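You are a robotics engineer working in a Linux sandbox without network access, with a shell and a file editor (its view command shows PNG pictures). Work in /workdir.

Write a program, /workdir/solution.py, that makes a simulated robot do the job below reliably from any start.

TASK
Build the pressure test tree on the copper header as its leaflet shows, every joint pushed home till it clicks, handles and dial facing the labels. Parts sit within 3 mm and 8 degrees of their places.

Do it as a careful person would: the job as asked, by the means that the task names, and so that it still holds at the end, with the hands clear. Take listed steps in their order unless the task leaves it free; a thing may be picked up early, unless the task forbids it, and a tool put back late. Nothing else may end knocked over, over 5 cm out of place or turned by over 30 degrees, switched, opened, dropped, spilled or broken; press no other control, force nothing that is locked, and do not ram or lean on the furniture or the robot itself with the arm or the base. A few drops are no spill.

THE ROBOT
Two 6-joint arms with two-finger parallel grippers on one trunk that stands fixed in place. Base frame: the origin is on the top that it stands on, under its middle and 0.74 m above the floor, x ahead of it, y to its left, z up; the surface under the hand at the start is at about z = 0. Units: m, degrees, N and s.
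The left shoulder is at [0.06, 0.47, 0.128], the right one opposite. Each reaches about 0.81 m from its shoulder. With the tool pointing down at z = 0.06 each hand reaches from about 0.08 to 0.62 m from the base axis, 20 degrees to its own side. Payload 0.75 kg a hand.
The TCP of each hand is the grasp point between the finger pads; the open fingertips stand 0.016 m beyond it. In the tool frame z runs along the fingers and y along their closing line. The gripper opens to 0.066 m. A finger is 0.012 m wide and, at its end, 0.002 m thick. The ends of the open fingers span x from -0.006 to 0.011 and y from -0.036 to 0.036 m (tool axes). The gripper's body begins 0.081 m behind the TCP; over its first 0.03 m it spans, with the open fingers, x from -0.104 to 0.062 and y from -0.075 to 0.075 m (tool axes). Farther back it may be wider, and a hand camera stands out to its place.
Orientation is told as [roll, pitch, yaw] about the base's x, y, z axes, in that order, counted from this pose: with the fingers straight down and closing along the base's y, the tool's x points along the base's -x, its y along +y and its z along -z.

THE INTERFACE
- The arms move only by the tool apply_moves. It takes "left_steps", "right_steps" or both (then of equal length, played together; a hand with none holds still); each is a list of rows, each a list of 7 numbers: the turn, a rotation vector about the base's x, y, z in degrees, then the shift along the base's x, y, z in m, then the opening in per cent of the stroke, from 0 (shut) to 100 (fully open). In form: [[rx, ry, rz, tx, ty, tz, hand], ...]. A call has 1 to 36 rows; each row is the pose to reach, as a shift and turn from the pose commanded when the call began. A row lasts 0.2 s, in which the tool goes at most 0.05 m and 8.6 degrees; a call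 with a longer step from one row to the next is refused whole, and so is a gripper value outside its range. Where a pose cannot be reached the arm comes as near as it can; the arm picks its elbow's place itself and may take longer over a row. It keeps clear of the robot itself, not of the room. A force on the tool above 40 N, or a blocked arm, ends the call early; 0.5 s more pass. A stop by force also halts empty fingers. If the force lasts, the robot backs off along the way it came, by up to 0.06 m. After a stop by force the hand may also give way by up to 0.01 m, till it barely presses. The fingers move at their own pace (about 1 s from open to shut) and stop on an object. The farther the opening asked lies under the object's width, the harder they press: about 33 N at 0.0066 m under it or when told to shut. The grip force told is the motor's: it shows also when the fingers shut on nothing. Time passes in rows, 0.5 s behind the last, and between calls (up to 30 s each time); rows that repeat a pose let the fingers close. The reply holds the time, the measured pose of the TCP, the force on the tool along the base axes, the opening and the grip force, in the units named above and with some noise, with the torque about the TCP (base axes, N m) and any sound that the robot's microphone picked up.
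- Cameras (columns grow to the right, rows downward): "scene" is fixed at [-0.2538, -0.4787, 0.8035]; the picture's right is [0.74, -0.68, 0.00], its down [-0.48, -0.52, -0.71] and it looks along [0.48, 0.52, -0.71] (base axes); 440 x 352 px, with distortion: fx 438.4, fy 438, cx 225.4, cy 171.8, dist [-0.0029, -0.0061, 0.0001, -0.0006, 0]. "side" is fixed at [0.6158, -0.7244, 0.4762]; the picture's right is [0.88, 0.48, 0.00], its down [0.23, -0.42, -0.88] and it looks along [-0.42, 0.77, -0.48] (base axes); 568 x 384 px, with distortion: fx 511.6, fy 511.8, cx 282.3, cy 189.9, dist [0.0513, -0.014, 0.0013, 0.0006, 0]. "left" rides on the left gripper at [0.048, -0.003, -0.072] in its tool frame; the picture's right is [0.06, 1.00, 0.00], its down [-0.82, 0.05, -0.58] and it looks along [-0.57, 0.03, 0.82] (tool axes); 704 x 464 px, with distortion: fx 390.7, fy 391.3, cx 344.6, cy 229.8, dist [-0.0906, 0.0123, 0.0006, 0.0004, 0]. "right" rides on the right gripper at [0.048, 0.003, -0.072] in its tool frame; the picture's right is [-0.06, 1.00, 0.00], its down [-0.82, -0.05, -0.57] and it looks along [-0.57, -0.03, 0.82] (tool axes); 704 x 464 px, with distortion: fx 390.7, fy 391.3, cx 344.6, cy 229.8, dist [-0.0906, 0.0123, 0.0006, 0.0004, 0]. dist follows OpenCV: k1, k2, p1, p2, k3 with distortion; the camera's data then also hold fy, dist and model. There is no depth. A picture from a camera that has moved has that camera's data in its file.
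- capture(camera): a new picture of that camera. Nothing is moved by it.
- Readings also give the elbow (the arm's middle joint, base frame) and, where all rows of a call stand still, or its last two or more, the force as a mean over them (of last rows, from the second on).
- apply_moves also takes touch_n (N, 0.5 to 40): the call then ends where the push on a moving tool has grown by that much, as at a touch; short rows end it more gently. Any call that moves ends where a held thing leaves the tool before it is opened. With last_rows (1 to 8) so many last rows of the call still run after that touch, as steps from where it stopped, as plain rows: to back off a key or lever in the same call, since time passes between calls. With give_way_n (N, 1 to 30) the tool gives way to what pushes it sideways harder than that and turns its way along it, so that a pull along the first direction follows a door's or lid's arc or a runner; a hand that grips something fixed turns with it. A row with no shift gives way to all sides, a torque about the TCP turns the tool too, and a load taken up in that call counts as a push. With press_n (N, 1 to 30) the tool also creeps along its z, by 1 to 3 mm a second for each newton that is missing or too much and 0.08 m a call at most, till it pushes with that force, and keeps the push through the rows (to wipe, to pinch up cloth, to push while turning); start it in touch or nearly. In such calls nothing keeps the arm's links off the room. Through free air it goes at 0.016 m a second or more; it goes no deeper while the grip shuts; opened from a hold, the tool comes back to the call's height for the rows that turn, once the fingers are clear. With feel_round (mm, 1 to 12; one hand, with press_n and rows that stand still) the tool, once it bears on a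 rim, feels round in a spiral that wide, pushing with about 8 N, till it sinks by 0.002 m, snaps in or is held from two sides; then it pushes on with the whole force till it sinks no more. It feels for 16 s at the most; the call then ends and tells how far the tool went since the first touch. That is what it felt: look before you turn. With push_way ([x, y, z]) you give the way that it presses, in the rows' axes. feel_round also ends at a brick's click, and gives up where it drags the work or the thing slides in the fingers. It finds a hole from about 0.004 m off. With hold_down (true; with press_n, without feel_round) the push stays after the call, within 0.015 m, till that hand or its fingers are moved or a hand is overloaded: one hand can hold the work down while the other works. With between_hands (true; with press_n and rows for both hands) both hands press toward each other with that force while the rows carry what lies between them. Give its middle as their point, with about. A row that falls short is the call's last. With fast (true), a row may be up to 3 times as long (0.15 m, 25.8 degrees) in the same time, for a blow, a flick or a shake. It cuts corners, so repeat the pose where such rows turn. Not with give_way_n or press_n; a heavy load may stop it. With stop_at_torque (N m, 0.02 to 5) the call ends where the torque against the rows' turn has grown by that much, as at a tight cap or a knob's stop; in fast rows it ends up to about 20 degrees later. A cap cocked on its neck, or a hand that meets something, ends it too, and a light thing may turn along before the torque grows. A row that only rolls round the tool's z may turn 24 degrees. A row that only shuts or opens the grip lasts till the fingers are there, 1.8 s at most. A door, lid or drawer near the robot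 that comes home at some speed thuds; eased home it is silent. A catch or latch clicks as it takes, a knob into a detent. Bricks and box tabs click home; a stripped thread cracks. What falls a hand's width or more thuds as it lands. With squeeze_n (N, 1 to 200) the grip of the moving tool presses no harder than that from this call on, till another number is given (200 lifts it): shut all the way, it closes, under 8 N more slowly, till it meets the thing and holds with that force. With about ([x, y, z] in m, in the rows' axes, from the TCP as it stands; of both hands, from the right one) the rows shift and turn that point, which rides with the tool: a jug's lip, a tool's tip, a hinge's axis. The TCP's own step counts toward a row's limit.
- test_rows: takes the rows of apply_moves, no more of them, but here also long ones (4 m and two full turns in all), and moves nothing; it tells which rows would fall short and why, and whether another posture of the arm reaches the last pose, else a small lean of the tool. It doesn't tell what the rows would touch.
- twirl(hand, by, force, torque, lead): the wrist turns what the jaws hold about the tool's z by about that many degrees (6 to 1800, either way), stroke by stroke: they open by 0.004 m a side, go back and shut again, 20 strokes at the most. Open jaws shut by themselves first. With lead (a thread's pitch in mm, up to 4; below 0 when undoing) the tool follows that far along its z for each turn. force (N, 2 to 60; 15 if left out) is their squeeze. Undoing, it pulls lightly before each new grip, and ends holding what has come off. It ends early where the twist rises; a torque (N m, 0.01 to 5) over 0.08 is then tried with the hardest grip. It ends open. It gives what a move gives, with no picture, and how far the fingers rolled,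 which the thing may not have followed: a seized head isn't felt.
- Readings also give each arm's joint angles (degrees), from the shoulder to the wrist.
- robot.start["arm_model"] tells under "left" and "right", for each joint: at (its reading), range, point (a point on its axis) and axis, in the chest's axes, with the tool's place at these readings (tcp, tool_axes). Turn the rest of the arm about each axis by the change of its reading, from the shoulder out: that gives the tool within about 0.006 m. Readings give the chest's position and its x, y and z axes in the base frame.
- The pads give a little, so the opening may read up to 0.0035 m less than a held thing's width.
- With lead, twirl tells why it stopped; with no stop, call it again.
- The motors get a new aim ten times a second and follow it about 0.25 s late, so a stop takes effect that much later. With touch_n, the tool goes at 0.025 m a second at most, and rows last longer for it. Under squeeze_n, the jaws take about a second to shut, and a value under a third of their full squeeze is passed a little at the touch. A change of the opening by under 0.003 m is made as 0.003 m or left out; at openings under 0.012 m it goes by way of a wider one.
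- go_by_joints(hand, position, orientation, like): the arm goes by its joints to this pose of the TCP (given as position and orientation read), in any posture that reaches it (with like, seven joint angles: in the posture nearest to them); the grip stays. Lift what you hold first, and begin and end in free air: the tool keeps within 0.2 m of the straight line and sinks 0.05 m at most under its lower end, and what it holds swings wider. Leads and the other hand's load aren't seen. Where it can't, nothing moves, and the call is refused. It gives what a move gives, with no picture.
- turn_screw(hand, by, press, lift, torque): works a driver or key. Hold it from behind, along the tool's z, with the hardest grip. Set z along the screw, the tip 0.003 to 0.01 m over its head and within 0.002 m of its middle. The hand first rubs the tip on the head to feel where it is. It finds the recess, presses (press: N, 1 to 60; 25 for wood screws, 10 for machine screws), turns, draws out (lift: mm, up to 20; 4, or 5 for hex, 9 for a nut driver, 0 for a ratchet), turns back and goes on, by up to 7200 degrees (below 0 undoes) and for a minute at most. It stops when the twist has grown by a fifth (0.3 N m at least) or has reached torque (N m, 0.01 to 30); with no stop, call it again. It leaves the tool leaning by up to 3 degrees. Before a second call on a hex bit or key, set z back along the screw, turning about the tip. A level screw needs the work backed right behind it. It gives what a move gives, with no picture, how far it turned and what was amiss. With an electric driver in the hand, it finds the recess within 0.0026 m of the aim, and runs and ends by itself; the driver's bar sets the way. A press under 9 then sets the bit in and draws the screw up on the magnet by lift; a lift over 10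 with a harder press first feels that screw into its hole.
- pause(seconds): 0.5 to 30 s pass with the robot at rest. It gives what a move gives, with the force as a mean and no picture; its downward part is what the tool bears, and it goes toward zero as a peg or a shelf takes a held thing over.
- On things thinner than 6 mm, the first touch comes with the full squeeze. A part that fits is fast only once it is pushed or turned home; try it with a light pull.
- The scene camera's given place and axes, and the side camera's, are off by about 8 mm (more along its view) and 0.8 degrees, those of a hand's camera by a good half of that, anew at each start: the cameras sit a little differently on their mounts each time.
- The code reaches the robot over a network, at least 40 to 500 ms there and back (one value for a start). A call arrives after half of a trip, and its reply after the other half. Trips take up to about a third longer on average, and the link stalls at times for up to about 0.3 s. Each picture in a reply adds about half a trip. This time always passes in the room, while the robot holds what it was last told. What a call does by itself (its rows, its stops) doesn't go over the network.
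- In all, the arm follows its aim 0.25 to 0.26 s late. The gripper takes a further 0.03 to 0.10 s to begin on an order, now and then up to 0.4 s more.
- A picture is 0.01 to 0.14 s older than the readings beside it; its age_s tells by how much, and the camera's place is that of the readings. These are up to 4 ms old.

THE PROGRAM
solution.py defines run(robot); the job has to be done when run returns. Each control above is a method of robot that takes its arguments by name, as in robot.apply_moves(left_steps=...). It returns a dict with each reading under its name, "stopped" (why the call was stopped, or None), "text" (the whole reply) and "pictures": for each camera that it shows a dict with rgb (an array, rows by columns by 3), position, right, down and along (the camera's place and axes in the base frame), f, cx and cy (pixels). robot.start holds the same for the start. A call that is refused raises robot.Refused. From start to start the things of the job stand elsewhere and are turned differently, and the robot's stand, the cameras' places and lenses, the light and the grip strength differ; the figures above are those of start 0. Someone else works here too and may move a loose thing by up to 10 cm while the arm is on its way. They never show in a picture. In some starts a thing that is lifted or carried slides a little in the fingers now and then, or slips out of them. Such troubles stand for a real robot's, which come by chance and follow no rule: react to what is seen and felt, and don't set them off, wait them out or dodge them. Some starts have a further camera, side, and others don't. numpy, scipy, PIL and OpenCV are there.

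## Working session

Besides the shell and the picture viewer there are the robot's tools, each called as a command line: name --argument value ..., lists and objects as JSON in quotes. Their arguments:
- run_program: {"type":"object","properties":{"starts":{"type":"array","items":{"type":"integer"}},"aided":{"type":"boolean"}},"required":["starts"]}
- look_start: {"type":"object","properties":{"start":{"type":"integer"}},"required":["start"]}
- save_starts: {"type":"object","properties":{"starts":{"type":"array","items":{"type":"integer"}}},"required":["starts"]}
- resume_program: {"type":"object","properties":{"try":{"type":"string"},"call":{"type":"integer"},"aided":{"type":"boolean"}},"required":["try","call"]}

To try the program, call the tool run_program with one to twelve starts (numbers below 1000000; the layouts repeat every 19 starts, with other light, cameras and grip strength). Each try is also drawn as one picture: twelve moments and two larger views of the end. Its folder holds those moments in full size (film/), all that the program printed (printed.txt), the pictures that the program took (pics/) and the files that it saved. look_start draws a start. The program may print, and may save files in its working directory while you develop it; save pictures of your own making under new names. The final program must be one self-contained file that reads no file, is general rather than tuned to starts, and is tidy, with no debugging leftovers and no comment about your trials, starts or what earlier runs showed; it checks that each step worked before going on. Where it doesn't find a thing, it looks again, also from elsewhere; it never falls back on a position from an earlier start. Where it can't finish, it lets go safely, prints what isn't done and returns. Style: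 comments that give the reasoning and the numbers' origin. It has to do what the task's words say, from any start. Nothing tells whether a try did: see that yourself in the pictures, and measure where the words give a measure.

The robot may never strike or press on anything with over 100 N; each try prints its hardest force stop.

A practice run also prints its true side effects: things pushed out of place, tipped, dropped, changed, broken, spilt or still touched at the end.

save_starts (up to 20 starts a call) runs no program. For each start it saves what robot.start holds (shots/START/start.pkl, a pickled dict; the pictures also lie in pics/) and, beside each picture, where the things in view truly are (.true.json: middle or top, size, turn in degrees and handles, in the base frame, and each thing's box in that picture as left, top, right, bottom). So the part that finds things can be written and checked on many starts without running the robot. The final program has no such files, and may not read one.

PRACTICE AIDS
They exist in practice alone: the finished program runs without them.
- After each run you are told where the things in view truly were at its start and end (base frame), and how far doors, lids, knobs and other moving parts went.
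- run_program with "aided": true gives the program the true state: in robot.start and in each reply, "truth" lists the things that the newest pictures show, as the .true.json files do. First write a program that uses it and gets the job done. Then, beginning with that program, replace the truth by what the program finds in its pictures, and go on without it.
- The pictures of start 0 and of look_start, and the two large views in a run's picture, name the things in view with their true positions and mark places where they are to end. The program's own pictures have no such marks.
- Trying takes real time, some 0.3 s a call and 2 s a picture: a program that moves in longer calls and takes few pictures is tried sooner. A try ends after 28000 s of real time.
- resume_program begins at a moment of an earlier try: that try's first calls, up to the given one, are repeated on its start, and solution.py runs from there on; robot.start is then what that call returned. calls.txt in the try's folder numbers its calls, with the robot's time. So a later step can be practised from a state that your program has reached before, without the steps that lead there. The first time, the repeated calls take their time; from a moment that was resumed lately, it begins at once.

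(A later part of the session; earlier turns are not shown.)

```bash
cd /workdir && ls && ls dev dev/src tmp | head -150 && wc -l dev/src/*.py && cat dev/build.sh
```

```text
dev
pics
runs
shots
solution.py
start0
tmp
dev:
__pycache__
build.sh
cal.py
clean.py
cleanrun.py
det.py
devrun.py
final.py
gfit.py
kfit.py
kin.py
models.py
mot.py
ortho.py
rec.py
sfm.py
src
tree.py
vis.py
wrapper.py

dev/src:
10_base.py
20_shapes.py
25_parts.py
30_vision.py
40_arm.py
50_calibrate.py
60_search.py
65_plan.py
70_job.py
80_work.py

tmp:
a.png
a1.py
a2.py
a3.py
a4.py
a5.py
a6.py
a7.py
all1.sh
b1.py
b2.py
c1.py
c2.py
c3.py
c4.py
c5.py
cal_024_start21.pkl
cal_026_start0.pkl
cal_026_start24.pkl
cal_026_start29.pkl
cal_026_start8.pkl
colours.pkl
det_006_start0.pkl
det_007_start12.pkl
det_007_start8.pkl
e1.py
e2.py
e3.py
e4.py
e5.py
e6.py
e7.py
e_tidy.py
ed.py
fs.py
fs2.py
g0.pkl
g1.py
g2.py
g3.py
h1.py
h2.py
h3.py
h4.py
h5.py
hand
j1.py
job_032_start116.pkl
job_032_start134.pkl
k1.py
learn.py
lf.py
m.png
m1.png
m2.png
mk_hand.py
mont.py
mos.py
o1.txt
o2.txt
o5.txt
p1.py
parts0.pkl
r1.py
s1.py
s2.py
sheet.py
solution_031.py
src_ctx4
src_ctx7_start
src_ctx8_start
t1.py
t2.py
t3.py
t4.py
t5.py
t6.py
t7.py
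t8.py
tr.py
tree_old.py
y1.py
   126 dev/src/10_base.py
   231 dev/src/20_shapes.py
   101 dev/src/25_parts.py
   238 dev/src/30_vision.py
   296 dev/src/40_arm.py
    83 dev/src/50_calibrate.py
   192 dev/src/60_search.py
   206 dev/src/65_plan.py
   195 dev/src/70_job.py
   486 dev/src/80_work.py
  2154 total
#!/bin/sh
cd /workdir/dev && cat src/*.py > tree.py && python -m py_compile tree.py
```

```bash
cd /workdir && cat dev/src/10_base.py dev/src/20_shapes.py dev/src/25_parts.py
```

```text
"""Builds the pressure test tree on the copper header, in the order of its leaflet.

The arms read their own pose some degrees wrong, so the program first calibrates them on the header with the hand
cameras. It finds things by fitting the outlines of measured models to the pictures. Each part is then picked up,
measured in the hand, set loosely into its socket, turned to face the labels, and pushed home from above.

Poses are 4 x 4 matrices, in metres and radians; most functions also take whole stacks of them.
"""
from functools import cached_property, lru_cache
from itertools import product
from operator import itemgetter

import cv2
import numpy as np
from scipy.optimize import least_squares
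from scipy.spatial import ConvexHull
from scipy.spatial.transform import Rotation

MM = 1e-3
DEG = np.pi / 180
X, Y, Z = 0, 1, 2
UP = np.array([0, 0, 1.0])
inv, norm, first = np.linalg.inv, np.linalg.norm, itemgetter(0)


# ------------------------------------------------------------------------------------------------------------ poses

def shift(x=0.0, y=0.0, z=0.0):
    offset = np.stack(np.broadcast_arrays(x, y, z), -1)
    pose = np.tile(np.eye(4), offset.shape[:-1] + (1, 1))
    pose[..., :3, 3] = offset
    return pose


def turn(axis, angle):
    i, j = (axis + 1) % 3, (axis + 2) % 3
    pose = np.tile(np.eye(4), np.shape(angle) + (1, 1))
    pose[..., i, i] = pose[..., j, j] = np.cos(angle)
    pose[..., j, i] = np.sin(angle)
    pose[..., i, j] = -np.sin(angle)
    return pose


def carry(pose, points):
    """The points (n x 3) of a frame, in the frame's parent."""
    return np.asarray(points) @ np.swapaxes(pose[..., :3, :3], -1, -2) + pose[..., None, :3, 3]


def rotvec(matrix):
    return Rotation.from_matrix(matrix[..., :3, :3].reshape(-1, 3, 3)).as_rotvec().reshape(matrix.shape[:-2] + (3,))


def nudge(pose, twist):
    """The pose moved by a small turn and shift (six numbers) in its own axes."""
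    step = shift(*twist[3:])
    step[:3, :3] = Rotation.from_rotvec(twist[:3]).as_matrix()
    return pose @ step


def gap(a, b):
    """The twist that nudges a to b."""
    step = inv(a) @ b
    return np.concatenate([rotvec(step), step[..., :3, 3]], -1)


def travel(a, b):
    """The turn and shift from a to b in the base's axes, which is how rows are told."""
    return np.concatenate([rotvec(b @ inv(a)), b[..., :3, 3] - a[..., :3, 3]], -1)


def wrap(angle):
    return (angle + np.pi) % (2 * np.pi) - np.pi


def grid(*axes):
    """All combinations of the values, as one flat array for each axis."""
    return [a.ravel() for a in np.meshgrid(*axes, indexing="ij")]


def around(step):
    return np.arange(-180, 180, step) * DEG


FINGERS_DOWN = np.diag([-1.0, 1.0, -1.0, 1.0])      # the tool at orientation [0, 0, 0]


def pointing(heading, lean, flip=0):
    """A tool that leans from straight down toward the heading; flipped, its camera is on the upper side."""
    return turn(Z, heading) @ turn(Y, -np.asarray(lean)) @ FINGERS_DOWN @ turn(Z, np.pi * np.asarray(flip))


# ------------------------------------------------------------------------------------------------------- kinematics

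# Link lengths and joint ranges are those of arm_model. Its third joint is fixed and left out here, and the left
# arm counts three joints the other way round.
HANDS = ("left", "right")
SHOULDER = {"left": shift(0.06, 0.47, 0.128), "right": shift(0.06, -0.47, 0.128)}
SENSE = {"left": np.array([-1, 1, 1, -1, 1, -1]), "right": np.ones(6)}
UPPER_ARM, CRANK, FOREARM, HAND = np.hypot(0.05955, 0.3), np.arctan2(0.05955, 0.3), 0.3, 0.1997
# The elbow and the wrist are also kept from being straight, where small moves of the tool swing the joints widely.
# At 33 degrees the elbow has 11 mm of reach to spare, about as much as the command lies off the tool.
JOINT_RANGE = np.array([[-175, -104, 33, -175, 12, -175], [175, 70, 178, 175, 126, 175]]) * DEG


def forward(hand, joints):
    """The tool's pose and the elbow's place."""
    q = np.moveaxis(joints * SENSE[hand], -1, 0)
    elbow = SHOULDER[hand] @ turn(Z, q[0]) @ turn(Y, q[1] + CRANK) @ shift(z=UPPER_ARM)
    wrist = elbow @ turn(Y, q[2] - CRANK) @ shift(z=FOREARM)
    return wrist @ turn(Z, q[3]) @ turn(Y, q[4]) @ turn(Z, q[5]) @ shift(z=HAND), elbow[..., :3, 3]


def backward(hand, tool):
    """The joints for a tool pose, elbow up. Out of reach, the elbow comes out straight and so out of range."""
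    wrist = tool[..., :3, 3] - HAND * tool[..., :3, Z] - SHOULDER[hand][:3, 3]
    x, y, z = np.moveaxis(wrist, -1, 0)
    bend = np.arccos(np.clip((x * x + y * y + z * z - UPPER_ARM ** 2 - FOREARM ** 2)
                             / (2 * UPPER_ARM * FOREARM), -1, 1))
    waist = np.arctan2(y, x)
    lean = np.arctan2(np.hypot(x, y), z) - np.arctan2(FOREARM * np.sin(bend), UPPER_ARM + FOREARM * np.cos(bend))
    rest = turn(Y, -lean - bend) @ turn(Z, -waist) @ tool
    return np.stack([waist, lean - CRANK, bend + CRANK, np.arctan2(rest[..., 1, 2], rest[..., 0, 2]),
                     np.arccos(np.clip(rest[..., 2, 2], -1, 1)),
                     np.arctan2(rest[..., 2, 1], -rest[..., 2, 0])], -1) * SENSE[hand]


# ----------------------------------------------------------------------------------------------------------- shapes

WOOD, BRASS, COPPER, RED, BLUE, WHITE, GREEN, BLACK, BORE = range(9)
COLLET, STEEL = WOOD, WHITE                         # the cameras cannot tell these apart
ALONG_X, ALONG_Y = turn(Y, np.pi / 2), turn(X, -np.pi / 2)


class Shape:
    """A rigid thing made of turned pieces and convex blocks, given in mm. It serves for outlines and clearances."""

    def __init__(self, step=1.5):
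        self.step = step * MM                       # spacing of the points along edges
        self.lathes, self.hulls, self.points, self.tangents = [], [], [], []

    def lathe(self, profile, axis=np.eye(4), at=(0, 0, 0)):
        """profile: rows of radius, height and the material from there to the next row."""
        corners = np.array([row[:2] for row in profile]) * MM
        frame = shift(*np.multiply(at, MM)) @ axis
        self.lathes.append((frame, corners, np.array([row[2] for row in profile[:-1]])))
        for r, z in corners[corners[:, 0] > 0]:
            t = np.linspace(0, 2 * np.pi, int(2 * np.pi * r / self.step), endpoint=False)
            self.points.append(carry(frame, np.c_[r * np.cos(t), r * np.sin(t), z + 0 * t]))
            self.tangents.append(np.c_[-np.sin(t), np.cos(t), 0 * t] @ frame[:3, :3].T)
        return self

    def hull(self, corners, material):
        corners = np.array(corners) * MM
        hull = ConvexHull(corners)
        self.hulls.append((np.unique(hull.equations.round(7), axis=0), material, corners))
        for i, neighbours in enumerate(hull.neighbors):
            for k, j in enumerate(neighbours):
                if j > i and hull.equations[i, :3] @ hull.equations[j, :3] < 0.9999:
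                    points, tangents = self.line(*corners[np.delete(hull.simplices[i], k)])
                    self.points.append(points)
                    self.tangents.append(tangents)
        return self

    def box(self, xs, ys, zs, material):
        return self.hull(list(product(xs, ys, zs)), material)

    def hexagon(self, flats, heights, material):
        r = flats / np.sqrt(3)
        return self.hull([(r * np.sin(a), r * np.cos(a), z) for a in around(60) for z in heights], material)

    def line(self, a, b):
        n = int(norm(b - a) / self.step + 0.3)
        return a + np.outer((np.arange(n) + 0.5) / max(n, 1), b - a), np.tile((b - a) / norm(b - a), (n, 1))

    @cached_property
    def bounds(self):
        points = np.concatenate(self.points)
        return np.array(list(product(*zip(points.min(0), points.max(0)))))

    @cached_property
    def skin(self):
        """Points of its edges, about 5 mm apart."""
        points = np.concatenate(self.points)
        return points[np.unique(points // (5 * MM), axis=0, return_index=True)[1]]

    def edges(self, eye):
        """Points and tangents of all creases, and of the outlines that the turned pieces show to the eye."""
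        points, tangents = list(self.points), list(self.tangents)
        for frame, corners, _ in self.lathes:
            x, y, z = (eye - frame[:3, 3]) @ frame[:3, :3]
            for (r0, z0), (r1, z1) in zip(corners[:-1], corners[1:]):
                if abs(z1 - z0) < 0.7 * self.step:
                    continue
                cosine = (r0 + (r1 - r0) * (z - z0) / (z1 - z0)) / (np.hypot(x, y) + 1e-9)
                for t in np.arctan2(y, x) + np.array([-1, 1]) * np.arccos(cosine) if abs(cosine) < 1 else ():
                    c, s = np.cos(t), np.sin(t)
                    line = self.line(*carry(frame, [[r0 * c, r0 * s, z0], [r1 * c, r1 * s, z1]]))
                    points.append(line[0])
                    tangents.append(line[1])
        return np.concatenate(points), np.concatenate(tangents)

    def cast(self, eye, rays):
        """How far each unit ray from the eye goes before it meets the shape, and the material there."""
        depth, material = np.full(len(rays), np.inf), np.full(len(rays), WOOD)

        def passing(middle, radius):
            along = rays @ (middle - eye)
            return np.flatnonzero((norm(middle - eye) ** 2 - along ** 2 < radius ** 2) & (along > -radius))

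        def meet(i, t, found):
            nearer = t < depth[i]
            depth[i[nearer]], material[i[nearer]] = t[nearer], np.broadcast_to(found, t.shape)[nearer]

        with np.errstate(all="ignore"):
            for frame, corners, materials in self.lathes:
                low, high = corners[:, 1].min(), corners[:, 1].max()
                i = passing(frame[:3] @ [0, 0, (low + high) / 2, 1], np.hypot(corners[:, 0].max(), (high - low) / 2))
                if not len(i):
                    continue
                e, d = (eye - frame[:3, 3]) @ frame[:3, :3], rays[i] @ frame[:3, :3]
                dd, de, ee, dz = (d[:, :2] ** 2).sum(1)[:, None], (d[:, :2] @ e[:2])[:, None], e[:2] @ e[:2], d[:, 2:]
                (r0, z0), (r1, z1) = corners[:-1].T, corners[1:].T
                slope = (r1 - r0) / (z1 - z0)
                radius = r0 + slope * (e[2] - z0)
                a, b = dd - (slope * dz) ** 2, de - slope * dz * radius
                root = np.sqrt(b * b - a * (ee - radius ** 2))
                t = np.array([-b - root, -b + root]) / a
                cone = np.where(((e[2] + t * dz - z0) * (e[2] + t * dz - z1) <= 0) & (t > 0), t, np.inf).min(0)
                t = (z0 - e[2]) / dz
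                rr = dd * t * t + 2 * de * t + ee
                ring = np.where(((rr - r0 ** 2) * (rr - r1 ** 2) <= 0) & (t > 0), t, np.inf)
                t = np.where(z0 == z1, ring, cone)
                meet(i, t.min(1), materials[t.argmin(1)])
            for planes, found, corners in self.hulls:
                i = passing(corners.mean(0), norm(corners - corners.mean(0), axis=1).max())
                slope = rays[i] @ planes[:, :3].T
                t = -(planes[:, :3] @ eye + planes[:, 3]) / slope
                enter, leave = np.where(slope < 0, t, -np.inf).max(1), np.where(slope > 0, t, np.inf).min(1)
                meet(i, np.where((enter <= leave) & (enter > 0), enter, np.inf), found)
        return depth, material

    def distance(self, points):
        """A lower bound on each point's distance from the shape; negative inside it."""
        least = np.full(len(points), np.inf)
        for frame, corners, _ in self.lathes:
            x, y, z = ((points - frame[:3, 3]) @ frame[:3, :3]).T
            side = np.hypot(x, y) - corners[:, 0].max()
            end = np.maximum(z - corners[:, 1].max(), corners[:, 1].min() - z)
            least = np.minimum(least, np.where((side > 0) & (end > 0), np.hypot(side, end), np.maximum(side, end)))
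        for planes, _, _ in self.hulls:
            least = np.minimum(least, (planes[:, :3] @ points.T + planes[:, 3:]).max(0))
        return least


# All sizes below were measured by fitting these outlines to close pictures from the calibrated hand cameras.

SOCKET_SPACING, SOCKET_TOP = 85.0, 68.2
SOCKET_SIDE = {RED: 1, BLUE: 0, WHITE: -1}          # HOT, COLD and RETURN along the header's y
LABEL_MIDDLE = (-48.0, 19.3)                        # x and z


def socket(top, way=1):
    """The profile of a push-fit socket from the bottom of its bore out, over the chamfered collet, to the brass."""
    return [(r, top - way * depth, material) for r, depth, material in (
        (0, 22, BORE), (8.35, 22, BORE), (8.35, 3.5, COLLET), (8.35, 1.5, COLLET), (9.85, 0, COLLET), (12.1, 0, COLLET),
        (12.1, 3.6, BRASS), (13.5, 3.6, BRASS))]


def header_shape():
    """Its origin lies on the bench under the middle socket, and the labels are on its -x side."""
    shape = Shape(2.5).box((-66, 43), (-133, 133), (0, 19.1), WOOD)
    for colour, side in SOCKET_SIDE.items():
        y = side * SOCKET_SPACING
        shape.box((-56.55, -39.45), (y - 26, y + 26), (18, LABEL_MIDDLE[1]), colour)
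        shape.lathe(socket(SOCKET_TOP) + [(13.5, 41.8, BRASS), (12.9, 31.8)], at=(0, y, 0))
        shape.lathe([(11, -19.1, BRASS), (12.9, -19.1, BRASS), (12.9, 19.1, BRASS), (11, 19.1)], ALONG_Y, (0, y, 31.8))
    for s in (-1, 1):
        shape.lathe([(11, 19.1 * s, COPPER), (11, 37 * s, STEEL), (12.1, 37 * s, STEEL), (12.1, 47.8 * s, STEEL),
                     (11, 47.8 * s, COPPER), (11, 65.9 * s)], ALONG_Y, (0, 0, 31.8))
        shape.lathe([(11, 104.1 * s, COPPER), (11, 115.5 * s, COPPER), (12.3, 115.5 * s, COPPER),
                     (12.3, 130.1 * s, COPPER), (0, 130.1 * s)], ALONG_Y, (0, 0, 31.8))
    return shape


def strip_shape():
    shape = Shape(5).box((-100, 100), (-30, 30), (0, 11.7), WOOD)
    for x in (-70, 0, 70):
        shape.lathe([(7, 11.7, WOOD), (7, 28, WOOD), (0, 28)], at=(x, 0, 0))
    return shape


HEADER, PEG_STRIP = header_shape(), strip_shape()
PIPE_BLOCK = Shape(5).box((-100, 100), (-55, 55), (0, 19), WOOD)
BLOCK_HOLES = shift(*grid([-70 * MM, 0, 70 * MM], [32.7 * MM, -32.7 * MM]))
LEAFLET_WIDTH, LEAFLET_TOP = 420, (179, 265)        # an easel: its face leans back from the origin to this x and z
LEAFLET = Shape(15).hull([(x, s * LEAFLET_WIDTH / 2, z) for x, z in ((0, 0), LEAFLET_TOP, (193, 0)) for s in (-1, 1)],
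                         WHITE)
TRUNK = Shape(10).lathe([(45, 0, BLACK), (45, 60, BLACK), (0, 60)]).lathe([(20, 60, BLACK), (20, 800)])
for foot in (60, 470, 0), (60, -470, 0):            # the arms stand on these
    TRUNK.lathe([(105, 0, BLACK), (105, 12, BLACK), (0, 12)], at=foot)
    TRUNK.lathe([(62, 12, BLACK), (62, 85, BLACK), (0, 85)], at=foot)


# A part's z runs up its axis from its lower end, and its handle or dial faces -x, as on the finished tree.

def pipe_shape(colour):
    """A dark ring marks how deep its lower end goes in. In the hand, that ring is often all that shows a slide."""
    return Shape().lathe([(6, 0, colour), (7.87, 0, colour), (7.87, 21.7, BORE), (7.87, 23.3, colour),
                          (7.87, 72, colour), (6, 72, colour), (6, 0)])


def valve_shape(colour):
    shape = Shape().lathe([(15.1, 28.2, BRASS), (15.1, 41.8)]).lathe([(4.9, -14, BRASS), (4.9, -20.4)], ALONG_X,
                                                                     (0, 0, 35))
    for s in (-1, 1):
        shape.lathe([(15.1, 35 + 6.8 * s, BRASS), (13.5, 35 + 13.7 * s)])
        shape.lathe(socket(35 + 35 * s, s) + [(13.5, 35 + 13.7 * s)])
    bevelled = np.array([3.75, 20.8, 6.8]) - 1.4 * (1 - np.eye(3))
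    return shape.hull([(-24.15, 0, 35) + corner * signs for corner in bevelled for signs in product((-1, 1), repeat=3)],
                      colour)


def spigot(material):
    return Shape().lathe([(0, 0, material), (7, 0, material), (7.95, 1, material), (7.95, 30.2)])


def arrestor_shape():
    return spigot(COPPER).lathe([(7.95, 30.2, COPPER), (13.05, 39, COPPER), (13.05, 51.5, BLACK),
                                 (13.05, 80.3, COPPER), (13.05, 92.5, COPPER), (10, 98, COPPER), (0, 98)])


def gauge_shape():
    """Its chrome bezel mirrors the bench, and so looks like wood."""
    return spigot(BRASS).hexagon(17.8, (30.2, 41.5), BRASS).lathe(
        [(0, 11, BLACK), (25.4, 11, BLACK), (25.4, -6.9, WOOD), (25.6, -11.5, WOOD), (23.4, -11.5, WHITE), (0, -11.5)],
        ALONG_X, (0, 0, 66))


def nipple_shape():
    return spigot(BRASS).hexagon(22.2, (30.2, 45.8), BRASS).lathe(
        [(4, 45.8, BRASS), (4, 58.3, GREEN), (4.85, 58.3, GREEN), (4.85, 69, GREEN), (0, 69)])


@lru_cache(maxsize=None)
def finger_shape(opening_mm):
    """The fingers as their own camera sees them, in the tool's axes. They taper, and their tips meet first."""
    shape = Shape(1)
    for s in (-1, 1):
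        inner = opening_mm / 2
        tip = product((-0.9, 9), (s * inner, s * (inner + 1.9)), (16,))
        root = product((-29.4, 24.4), (s * (inner + 7.8), s * (inner + 36)), (-62,))
        shape.hull([*tip, *root], BLACK)
        shape.lathe([(0, s * (inner + 7.8), BLACK), (9.5, s * (inner + 7.8), BLACK), (9.5, s * (inner + 30), BLACK),
                     (0, s * (inner + 30))], ALONG_Y, (19, 0, -50))
    return shape


# ------------------------------------------------------------------------------------------------------------ parts

# Heights over the bench, in mm, at which the joints of a finished stack open: each part goes 21.5 mm deep.
JOINT_DEPTH = 21.5
PIPE_TOP = SOCKET_TOP - JOINT_DEPTH + 72
VALVE_TOP = PIPE_TOP - JOINT_DEPTH + 70


def lying(height, middle, rolls=(0,), rise=0):
    """Poses on the bench, about the middle of the part; unrolled, its -x side is up."""
    return [shift(z=height * MM) @ turn(Y, (90 - rise) * DEG) @ turn(Z, roll * DEG) @ shift(z=-middle * MM)
            for roll in rolls]


def on_axis(low, high):
    return np.outer(np.linspace(low, high, 8), [0, 0, MM])


def ring(axis, radius, height):
    return (shift(z=height) @ turn(axis, around(45)))[:, :3] @ [0, radius, 0, 1] * MM


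class Kind:
    """What parts of one sort share. Lengths are given in mm.

    mouth: the height of the joint that it goes into.   play: how much higher it rests till it has clicked.
    holds: where the fingers can take it: height on its axis, width there, dislike, and perhaps the only headings.
    rests: groups of poses in which it can lie about.   keyed: it must face the labels.
    probes: points in it that show a material (None: its own colour) from any side, or that must not.
    hollow: how deep the shut fingertips sink into its upper end.
    """

    def __init__(self, length, middle, mouth, play, holds, rests, probes, keyed=False, hollow=0):
        self.hollow = hollow * MM
        self.length, self.middle, self.mouth, self.play = length * MM, middle * MM, mouth * MM, play * MM
        self.holds, self.rests, self.probes, self.keyed = holds, rests, probes, keyed
        self.end_for_end = shift(z=self.length) @ turn(X, np.pi)


STANDING = [np.eye(4)]
FACES, EDGES = np.array([-90, 90]) * DEG, np.array([0, 180]) * DEG
PIPE = Kind(72, 36, SOCKET_TOP, 1.7,
            holds=[(54, 15.9, 0), (42, 15.9, 0.2)],
            rests=[STANDING, lying(8, 36)],
            probes=[(None, on_axis(26, 68), True), (None, ring(Z, 5, 32), True), (None, ring(Z, 5, 62), True),
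                    (None, on_axis(80, 90), False), (None, on_axis(-16, -8), False), (None, ring(Z, 17, 32), False),
                    (None, ring(Z, 17, 62), False)])
VALVE = Kind(70, 35, PIPE_TOP, 13, keyed=True, hollow=10,
             holds=[(35, 30.2, 0), (54, 27, 0.1), (60, 27, 0.3), (16, 27, 0.3), (10, 27, 0.5)],
             rests=[STANDING, lying(15, 35, (-72, -50, -25, 0, 25, 50, 72)), lying(27.5, 35, [180], rise=29)],
             probes=[(None, np.linspace((-24, -17, 35), (-24, 17, 35), 8) * MM, True), (BRASS, on_axis(8, 22), True),
                     (BRASS, on_axis(48, 62), True)])
ARRESTOR = Kind(98, 60, VALVE_TOP, 1.2,
                holds=[(52, 26.1, 0), (67, 26.1, 0.1), (82, 26.1, 0.5), (12, 15.9, 2)],
                rests=[lying(13, 60)],
                probes=[(BLACK, on_axis(55, 77), True), (COPPER, on_axis(4, 46), True),
                        (COPPER, on_axis(85, 94), True)])
GAUGE = Kind(92, 66, VALVE_TOP, 1.2, keyed=True,
             holds=[(66, 51, 0, EDGES), (68, 22, 0, FACES), (34, 19, 0.6, EDGES), (12, 15.9, 2)],
             rests=[lying(11, 66, [180]), lying(11, 66), lying(25, 66, (-90, 90), rise=15)],
             probes=[(BRASS, on_axis(3, 33), True), (BRASS, on_axis(-14, -8), False),
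                     ((BLACK, WHITE), ring(X, 18, 66), True)])
NIPPLE = Kind(69, 38, VALVE_TOP, 1.2,
              holds=[(38, 24, 0), (12, 15.9, 2), (63, 9.7, 2)],
              rests=[lying(11, 38, rise=6)],
              probes=[(GREEN, on_axis(60, 67), True), (BRASS, on_axis(3, 28), True), (BRASS, on_axis(32, 54), True)])


class Part:
    def __init__(self, name, kind, shape, stack):
        self.name, self.kind, self.shape, self.stack = name, kind, shape, stack
        self.pose = None                            # None while it is not known where it is
        self.last_pose, self.about_there = None, False
        self.missed = []                            # tool poses in which taking or pressing it has failed
        self.seated = self.home = False
        self.pushes = self.bumps = self.dead_ends = 0
        self.either_end = kind is VALVE             # its ends look alike, yet only one clicks onto a pipe
        self.probes = [(np.ravel(stack if materials is None else materials), *rest) for materials, *rest in kind.probes]

    def lose(self, fallen=False):
        """Its pose is in doubt till it is seen again."""
        self.last_pose, self.about_there, self.pose, self.seated = self.pose, not fallen, None, False

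    def middle(self, pose=None):
        return (self.pose if pose is None else pose)[..., :3, :] @ [0, 0, self.kind.middle, 1]

    def alike(self, a, b):
        near = norm(self.middle(a) - self.middle(b), axis=-1) < 12 * MM
        facing = (a[..., :3, X] @ b[:3, X] > 0.7) | (not self.kind.keyed)
        return near & facing & (abs(a[..., :3, Z] @ b[:3, Z]) > 0.85)


def parts_in_order():
    """The leaflet's steps: pipes, valves of the same colours, arrestor on HOT, gauge on COLD, nipple on RETURN."""
    colours = {"red": RED, "blue": BLUE, "white": WHITE}
    return [*(Part(f"{name} pipe", PIPE, pipe_shape(colour), colour) for name, colour in colours.items()),
            *(Part(f"{name} valve", VALVE, valve_shape(colour), colour) for name, colour in colours.items()),
            Part("arrestor", ARRESTOR, arrestor_shape(), RED), Part("gauge", GAUGE, gauge_shape(), BLUE),
            Part("nipple", NIPPLE, nipple_shape(), WHITE)]
```

```bash
cd /workdir && cat dev/src/30_vision.py
```

```text
# ----------------------------------------------------------------------------------------------------------- vision

# Each material's tone beside the bench's, which takes out a camera's cast and exposure: mean and spread, measured
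# on pixels inside fitted outlines, with the spreads widened by about a quarter.
COLOURS = np.array([
    [[0.05, -0.02, 0.00], [0.16, 0.05, 0.30]],      # WOOD
    [[0.95, -0.41, -0.22], [0.32, 0.13, 0.25]],     # BRASS
    [[0.90, 0.16, -0.15], [0.28, 0.08, 0.22]],      # COPPER
    [[0.90, 0.93, 0.00], [0.33, 0.28, 0.30]],       # RED
    [[-1.35, 0.03, -0.22], [0.40, 0.14, 0.38]],     # BLUE
    [[-0.35, 0.00, 0.02], [0.15, 0.05, 0.32]],      # WHITE
    [[-0.62, -1.20, -0.27], [0.25, 0.25, 0.30]],    # GREEN
    [[-0.30, 0.03, -1.15], [0.20, 0.06, 0.32]],     # BLACK
    [[1.00, -0.12, -1.00], [0.55, 0.30, 0.32]],     # BORE
], dtype="f4")
PLAIN_WOOD = np.array([0.62, -0.01, 5.13], dtype="f4")
ALIKE = np.eye(len(COLOURS), dtype=bool)            # pairs of materials with no edge to be seen between them
ALIKE[BORE, [BLACK, BRASS, COPPER]] = ALIKE[[BLACK, BRASS, COPPER], BORE] = True


def tone(light):
    """Warmth, tint and brightness, as logarithms. Light that has bounced off wood changes the first, not the second."""
    red, green, blue = np.moveaxis(np.log(128 * light ** (1 / 2.2) + 6), -1, 0)
    return np.stack([red - blue, red - green + 0.75 * (blue - green), np.maximum(np.maximum(red, green), blue)], -1)


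def cast(things, rays):
    """Depth, material and index of the first of the things (shape, pose in the camera) that each ray meets."""
    depth, material, who = np.full(len(rays), np.inf), np.full(len(rays), WOOD), np.full(len(rays), -1)
    for k, (shape, pose) in enumerate(things):
        t, found = shape.cast(-pose[:3, 3] @ pose[:3, :3], rays @ pose[:3, :3])
        nearer = t < depth
        depth[nearer], material[nearer], who[nearer] = t[nearer], found[nearer], k
    return depth, material, who


class Lens:
    def __init__(self, picture, shrink=1):
        self.size = np.array(picture["rgb"].shape[1::-1]) // shrink
        self.focal = np.array([picture["f"], picture.get("fy", picture["f"])]) / shrink
        self.centre = (np.array([picture["cx"], picture["cy"]]) + 0.5) / shrink - 0.5
        self.distortion = np.array(picture.get("dist", np.zeros(5)), dtype=float)

    def project(self, points):
        depth = np.maximum(points[..., 2], MM)
        x, y = points[..., 0] / depth, points[..., 1] / depth
        k1, k2, p1, p2, _ = self.distortion
        rr = np.minimum(x * x + y * y, 2)           # the polynomial folds back far outside the picture
        scale = 1 + k1 * rr + k2 * rr * rr
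        return np.stack([x * scale + 2 * p1 * x * y + p2 * (rr + 2 * x * x),
                         y * scale + p1 * (rr + 2 * y * y) + 2 * p2 * x * y], -1) * self.focal + self.centre

    def rays(self, pixels):
        plane = (np.asarray(pixels, dtype=float) - self.centre) / self.focal
        plane = cv2.undistortPoints(plane.reshape(-1, 1, 2), np.eye(3), self.distortion).reshape(-1, 2)
        rays = np.c_[plane, np.ones(len(plane))]
        return rays / norm(rays, axis=1, keepdims=True)

    def shows(self, pixels, border=0):
        return ((pixels >= border) & (pixels < self.size - 1 - border)).all(-1)


class View:
    """A picture from a hand's camera, with the joint readings and the opening that belong to it.

    A close one is taken at half size: in full detail, round metal mirrors its surroundings all along its outline.
    """

    def __init__(self, arm, picture, joints, opening, close=False):
        self.arm, self.lens, self.joints = arm, Lens(picture, 1 + close), joints
        self.fingers = finger_shape(round(2 * opening / MM) / 2)
        # Blur mixes light, not its gamma-coded value: only in linear light does a blurred edge stay in its place.
        light = cv2.resize((picture["rgb"].astype("f4") / 128) ** 2.2, self.lens.size, interpolation=cv2.INTER_AREA)
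        self.light = cv2.GaussianBlur(light, (0, 0), 0.7)
        tones = tone(self.light[::4, ::4]).reshape(-1, 3)
        wooden = (abs(tones - PLAIN_WOOD) < [0.3, 0.14, 0.9]).all(1)
        wood = np.median(tones[wooden], 0) if wooden.sum() > 200 else PLAIN_WOOD
        self.brightness = wood[2]
        arm.woods.append(wood)
        self.header = None                          # the header's pose in the camera, and how well that is known
        self.maps = None

    @cached_property
    def wood(self):
        """A camera's cast is the same in all its pictures, its exposure is not."""
        return np.r_[np.median(self.arm.woods, 0)[:2], self.brightness].astype("f4")

    @property
    def camera(self):
        return self.arm.tool_at(self.joints) @ self.arm.mount

    def staged(self, things):
        """The things in the camera's axes, and behind them in the list the fingers."""
        to_camera = inv(self.camera)
        return [(shape, to_camera @ pose) for shape, pose in things] + [(self.fingers, inv(self.arm.mount))]

    def shows(self, points, within=0.42):
        """Whether points are near enough, in the picture and not behind the open fingers."""
        seen = carry(inv(self.camera), np.reshape(points, (-1, 3)))
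        return (self.arm.in_sight(seen) & (norm(seen, axis=1) < within)).reshape(np.shape(points)[:-1])

    def sample(self, pixels):
        return cv2.remap(self.light, pixels.astype("f4"), None, cv2.INTER_LINEAR, borderMode=cv2.BORDER_REPLICATE)

    def chances(self, light):
        """How likely each material is for these colours. Heavy tails allow for glints and shadows."""
        off = ((tone(light) - self.wood)[..., None, :] - COLOURS[:, 0]) / COLOURS[:, 1]
        likelihood = (1 + (off * off).sum(-1) / 6) ** -4.5 / COLOURS[:, 1].prod(1)
        return likelihood / (likelihood.sum(-1, keepdims=True) + 0.02)

    def material_maps(self):
        """The chances for every second pixel, in 255ths, one map for each material."""
        if self.maps is None:
            self.maps = np.moveaxis(255 * self.chances(self.light[::2, ::2]), -1, 0).astype("u1", order="C")
        return self.maps

    def hidden(self, things):
        """Which of every second pixel show the fingers or any of the things, bare wood aside."""
        rows, columns = np.mgrid[0:self.lens.size[1]:4, 0:self.lens.size[0]:4]
        material = cast(self.staged(things), self.lens.rays(np.c_[columns.ravel(), rows.ravel()]))[1]
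        mask = cv2.dilate((material != WOOD).reshape(rows.shape).astype("u1"), np.ones((2, 2), "u1"))
        return cv2.resize(mask, tuple((self.lens.size + 1) // 2), interpolation=cv2.INTER_NEAREST) > 0

    def on_level(self, pixels, height):
        """Where the pixels' rays meet a level plane."""
        camera = self.camera
        rays = self.lens.rays(pixels) @ camera[:3, :3].T
        return camera[:3, 3] + rays * ((height - camera[2, 3]) / np.minimum(rays[:, 2], -1e-3))[:, None]

    def outline(self, staged):
        """Where the first staged thing shows an edge between materials that differ: its points, their pixels, the
        edge's normals in the picture, and the materials behind and before it."""
        shape, pose = staged[0]
        points, tangents = shape.edges(-pose[:3, 3] @ pose[:3, :3])
        seen = carry(pose, points)
        pixels = self.lens.project(seen)
        along = (self.lens.project(seen + 1e-4 * tangents @ pose[:3, :3].T) - pixels) / 1e-4
        length, focal = norm(along, axis=1), self.lens.focal[0]
        keep = (seen[:, 2] > 0.02) & self.lens.shows(pixels, 6) & (length * seen[:, 2] > 0.25 * focal)
        points, pixels, distance = points[keep], pixels[keep], norm(seen[keep], axis=1)
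        normals = along[keep, ::-1] * [-1, 1] / length[keep, None]
        if not len(points):
            return points, pixels, normals, np.zeros((2, 0), int)
        rays = self.lens.rays(np.concatenate([pixels + side * normals for side in (-1.6, 1.6, -0.25, 0.25)]))
        depth, material, who = (a.reshape(4, -1) for a in cast(staged, rays))
        # A quarter pixel inside its outline, a round piece of 13 mm radius is nearer by the root term.
        own = (who[2:] == 0) & (abs(depth[2:] - distance) < 2 * MM + np.sqrt(13 * MM * distance / focal))
        covered = (who[:2] != 0) & (depth[:2] < distance - 2 * MM)
        keep = (~ALIKE[material[0], material[1]] & (material[:2] == material[2:]).all(0)
                & own.any(0) & ~covered.any(0))
        return points[keep], pixels[keep], normals[keep], material[:2, keep]

    def edge_offsets(self, pixels, normals, materials, reach):
        """How far along each normal the picture changes from the one material to the other, and how surely."""
        steps = np.arange(-reach - 3, reach + 4.0)
        across = pixels[:, None] + steps[:, None] * normals[:, None]
        sideways = (normals[:, ::-1] * [1, -1])[:, None]
        profile = sum(self.sample(across + side * sideways) for side in (-1.2, 0, 1.2)) / 3
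        chances, each = self.chances(profile), np.arange(len(pixels))
        behind = chances[each, :, materials[0]] - chances[each, :, materials[1]]
        change = np.maximum(behind[:, :-6] + behind[:, 1:-5] - behind[:, 5:-1] - behind[:, 6:], 0) / 4
        colour = profile[:, 5:-1] - profile[:, 1:-5]
        colour /= norm(colour, axis=2, keepdims=True) + 1e-6
        slope = (profile[:, 2:] - profile[:, :-2]) / 2
        before, here, after = ((slope[:, j:slope.shape[1] - 4 + j] * colour).sum(-1) for j in (1, 2, 3))
        peak = (here >= before) & (here > after) & (here > 0)
        offsets = steps[3:-3] + np.clip((before - after) / np.minimum(before - 2 * here + after, -1e-9) / 2, -0.5, 0.5)
        score = peak * change * here / (abs(here) + 0.05 * profile[:, 3:-3].max(-1) + 1e-3)
        best = (score * np.exp(-0.5 * (offsets / reach) ** 2)).argmax(1)
        score = score[each, best]
        return offsets[each, best], np.minimum(score / 0.3, 1) * (score > 0.06)

    def colour_match(self, staged):
        """How well the picture shows the first staged thing's materials (0 to 1), and the share of it in sight."""
        shape, pose = staged[0]
        corners = self.lens.project(carry(pose, np.concatenate(shape.points)))
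        low, high = corners.min(0), corners.max(0)
        step = max(1, np.sqrt(np.prod(high - low) / 1200))
        pixels = np.c_[tuple(grid(np.arange(low[0], high[0], step), np.arange(low[1], high[1], step)))]
        shown = self.lens.shows(pixels)
        if shown.sum() < 20:
            return 0.0, 0.0
        rays = self.lens.rays(pixels)
        _, material, who = cast(staged, rays)
        shown &= who == 0
        if shown.sum() < 20:
            return 0.0, 0.0
        chances, material = self.chances(self.sample(pixels[shown][None])[0]), material[shown]
        means = [chances[material == m, m].mean() for m in set(material) - {WOOD, BORE}
                 if (material == m).sum() >= 6]
        match = np.exp(np.log(np.add(means, 1e-3)).mean()) if means else 0.0
        return match, shown.sum() / np.isfinite(cast(staged[:1], rays)[0]).sum()


def trust(pose, turns, shifts, height=0.0):
    """The weight of a guess of a pose, from its spreads about and along the parent's axes, at a height on its z."""
    to_parent = np.kron(np.eye(2), pose[:3, :3])
    to_parent[3:, :3] = pose[:3, :3] @ np.cross(np.eye(3), [0, 0, height]).T
    spread = np.r_[np.broadcast_to(turns, 3), np.broadcast_to(shifts, 3)]
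    return to_parent.T @ (to_parent / spread[:, None] ** 2)


def fit_outline(views, shape, guess, weight, others=(), reaches=(10, 7, 5, 3, 3), staging=None):
    """Moves a shape from its guessed pose till its outline lies on the pictures' edges, sought ever nearer (pixels).

    Gives the pose, the weight that the pictures lend it, the share of the outline that was found, and its length.
    """
    pose, known, found = guess, np.zeros((6, 6)), np.zeros(0)
    for reach in reaches:
        marks = []
        for view in views:
            staged = staging(pose) if staging else view.staged([(shape, pose), *others])
            points, pixels, normals, materials = view.outline(staged)
            if len(points) >= 8:
                offsets, sure = view.edge_offsets(pixels, normals, materials, reach)
                aims = (pixels * normals).sum(1) + offsets
                marks.append((view.lens, staged[0][1] @ inv(pose), points, normals, aims, sure))
        if not marks:
            return guess, np.zeros((6, 6)), 0.0, 0
        for scale in np.array([0.6, 0.4, 0.25, 0.2]) * reach:
            slopes, misses = [], []
            for lens, to_camera, points, normals, aims, _ in marks:
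                probes = carry(to_camera @ pose, points + 1e-6 * np.eye(4, 3, -1)[:, None])
                across = (lens.project(probes) * normals).sum(-1)
                pull = (across[1:] - across[0]).T / 1e-6
                slopes.append(np.c_[np.cross(points, pull), pull])
                misses.append(aims - across[0])
            slopes, misses = np.concatenate(slopes), np.concatenate(misses)
            sure = np.concatenate([mark[-1] for mark in marks])
            # Neighbouring points err together, so each counts a quarter; far misses hardly count at all.
            counts = 0.25 * sure / (1 + (misses / scale) ** 2) ** 2 / max(1, scale) ** 2
            known = slopes.T @ (slopes * counts[:, None])
            drive = slopes.T @ (counts * misses) - weight @ gap(guess, pose)
            pose = nudge(pose, np.linalg.solve(known + weight, drive))
        found = sure * (abs(misses) < 1.5)
    return pose, known, found.mean(), len(found)
```

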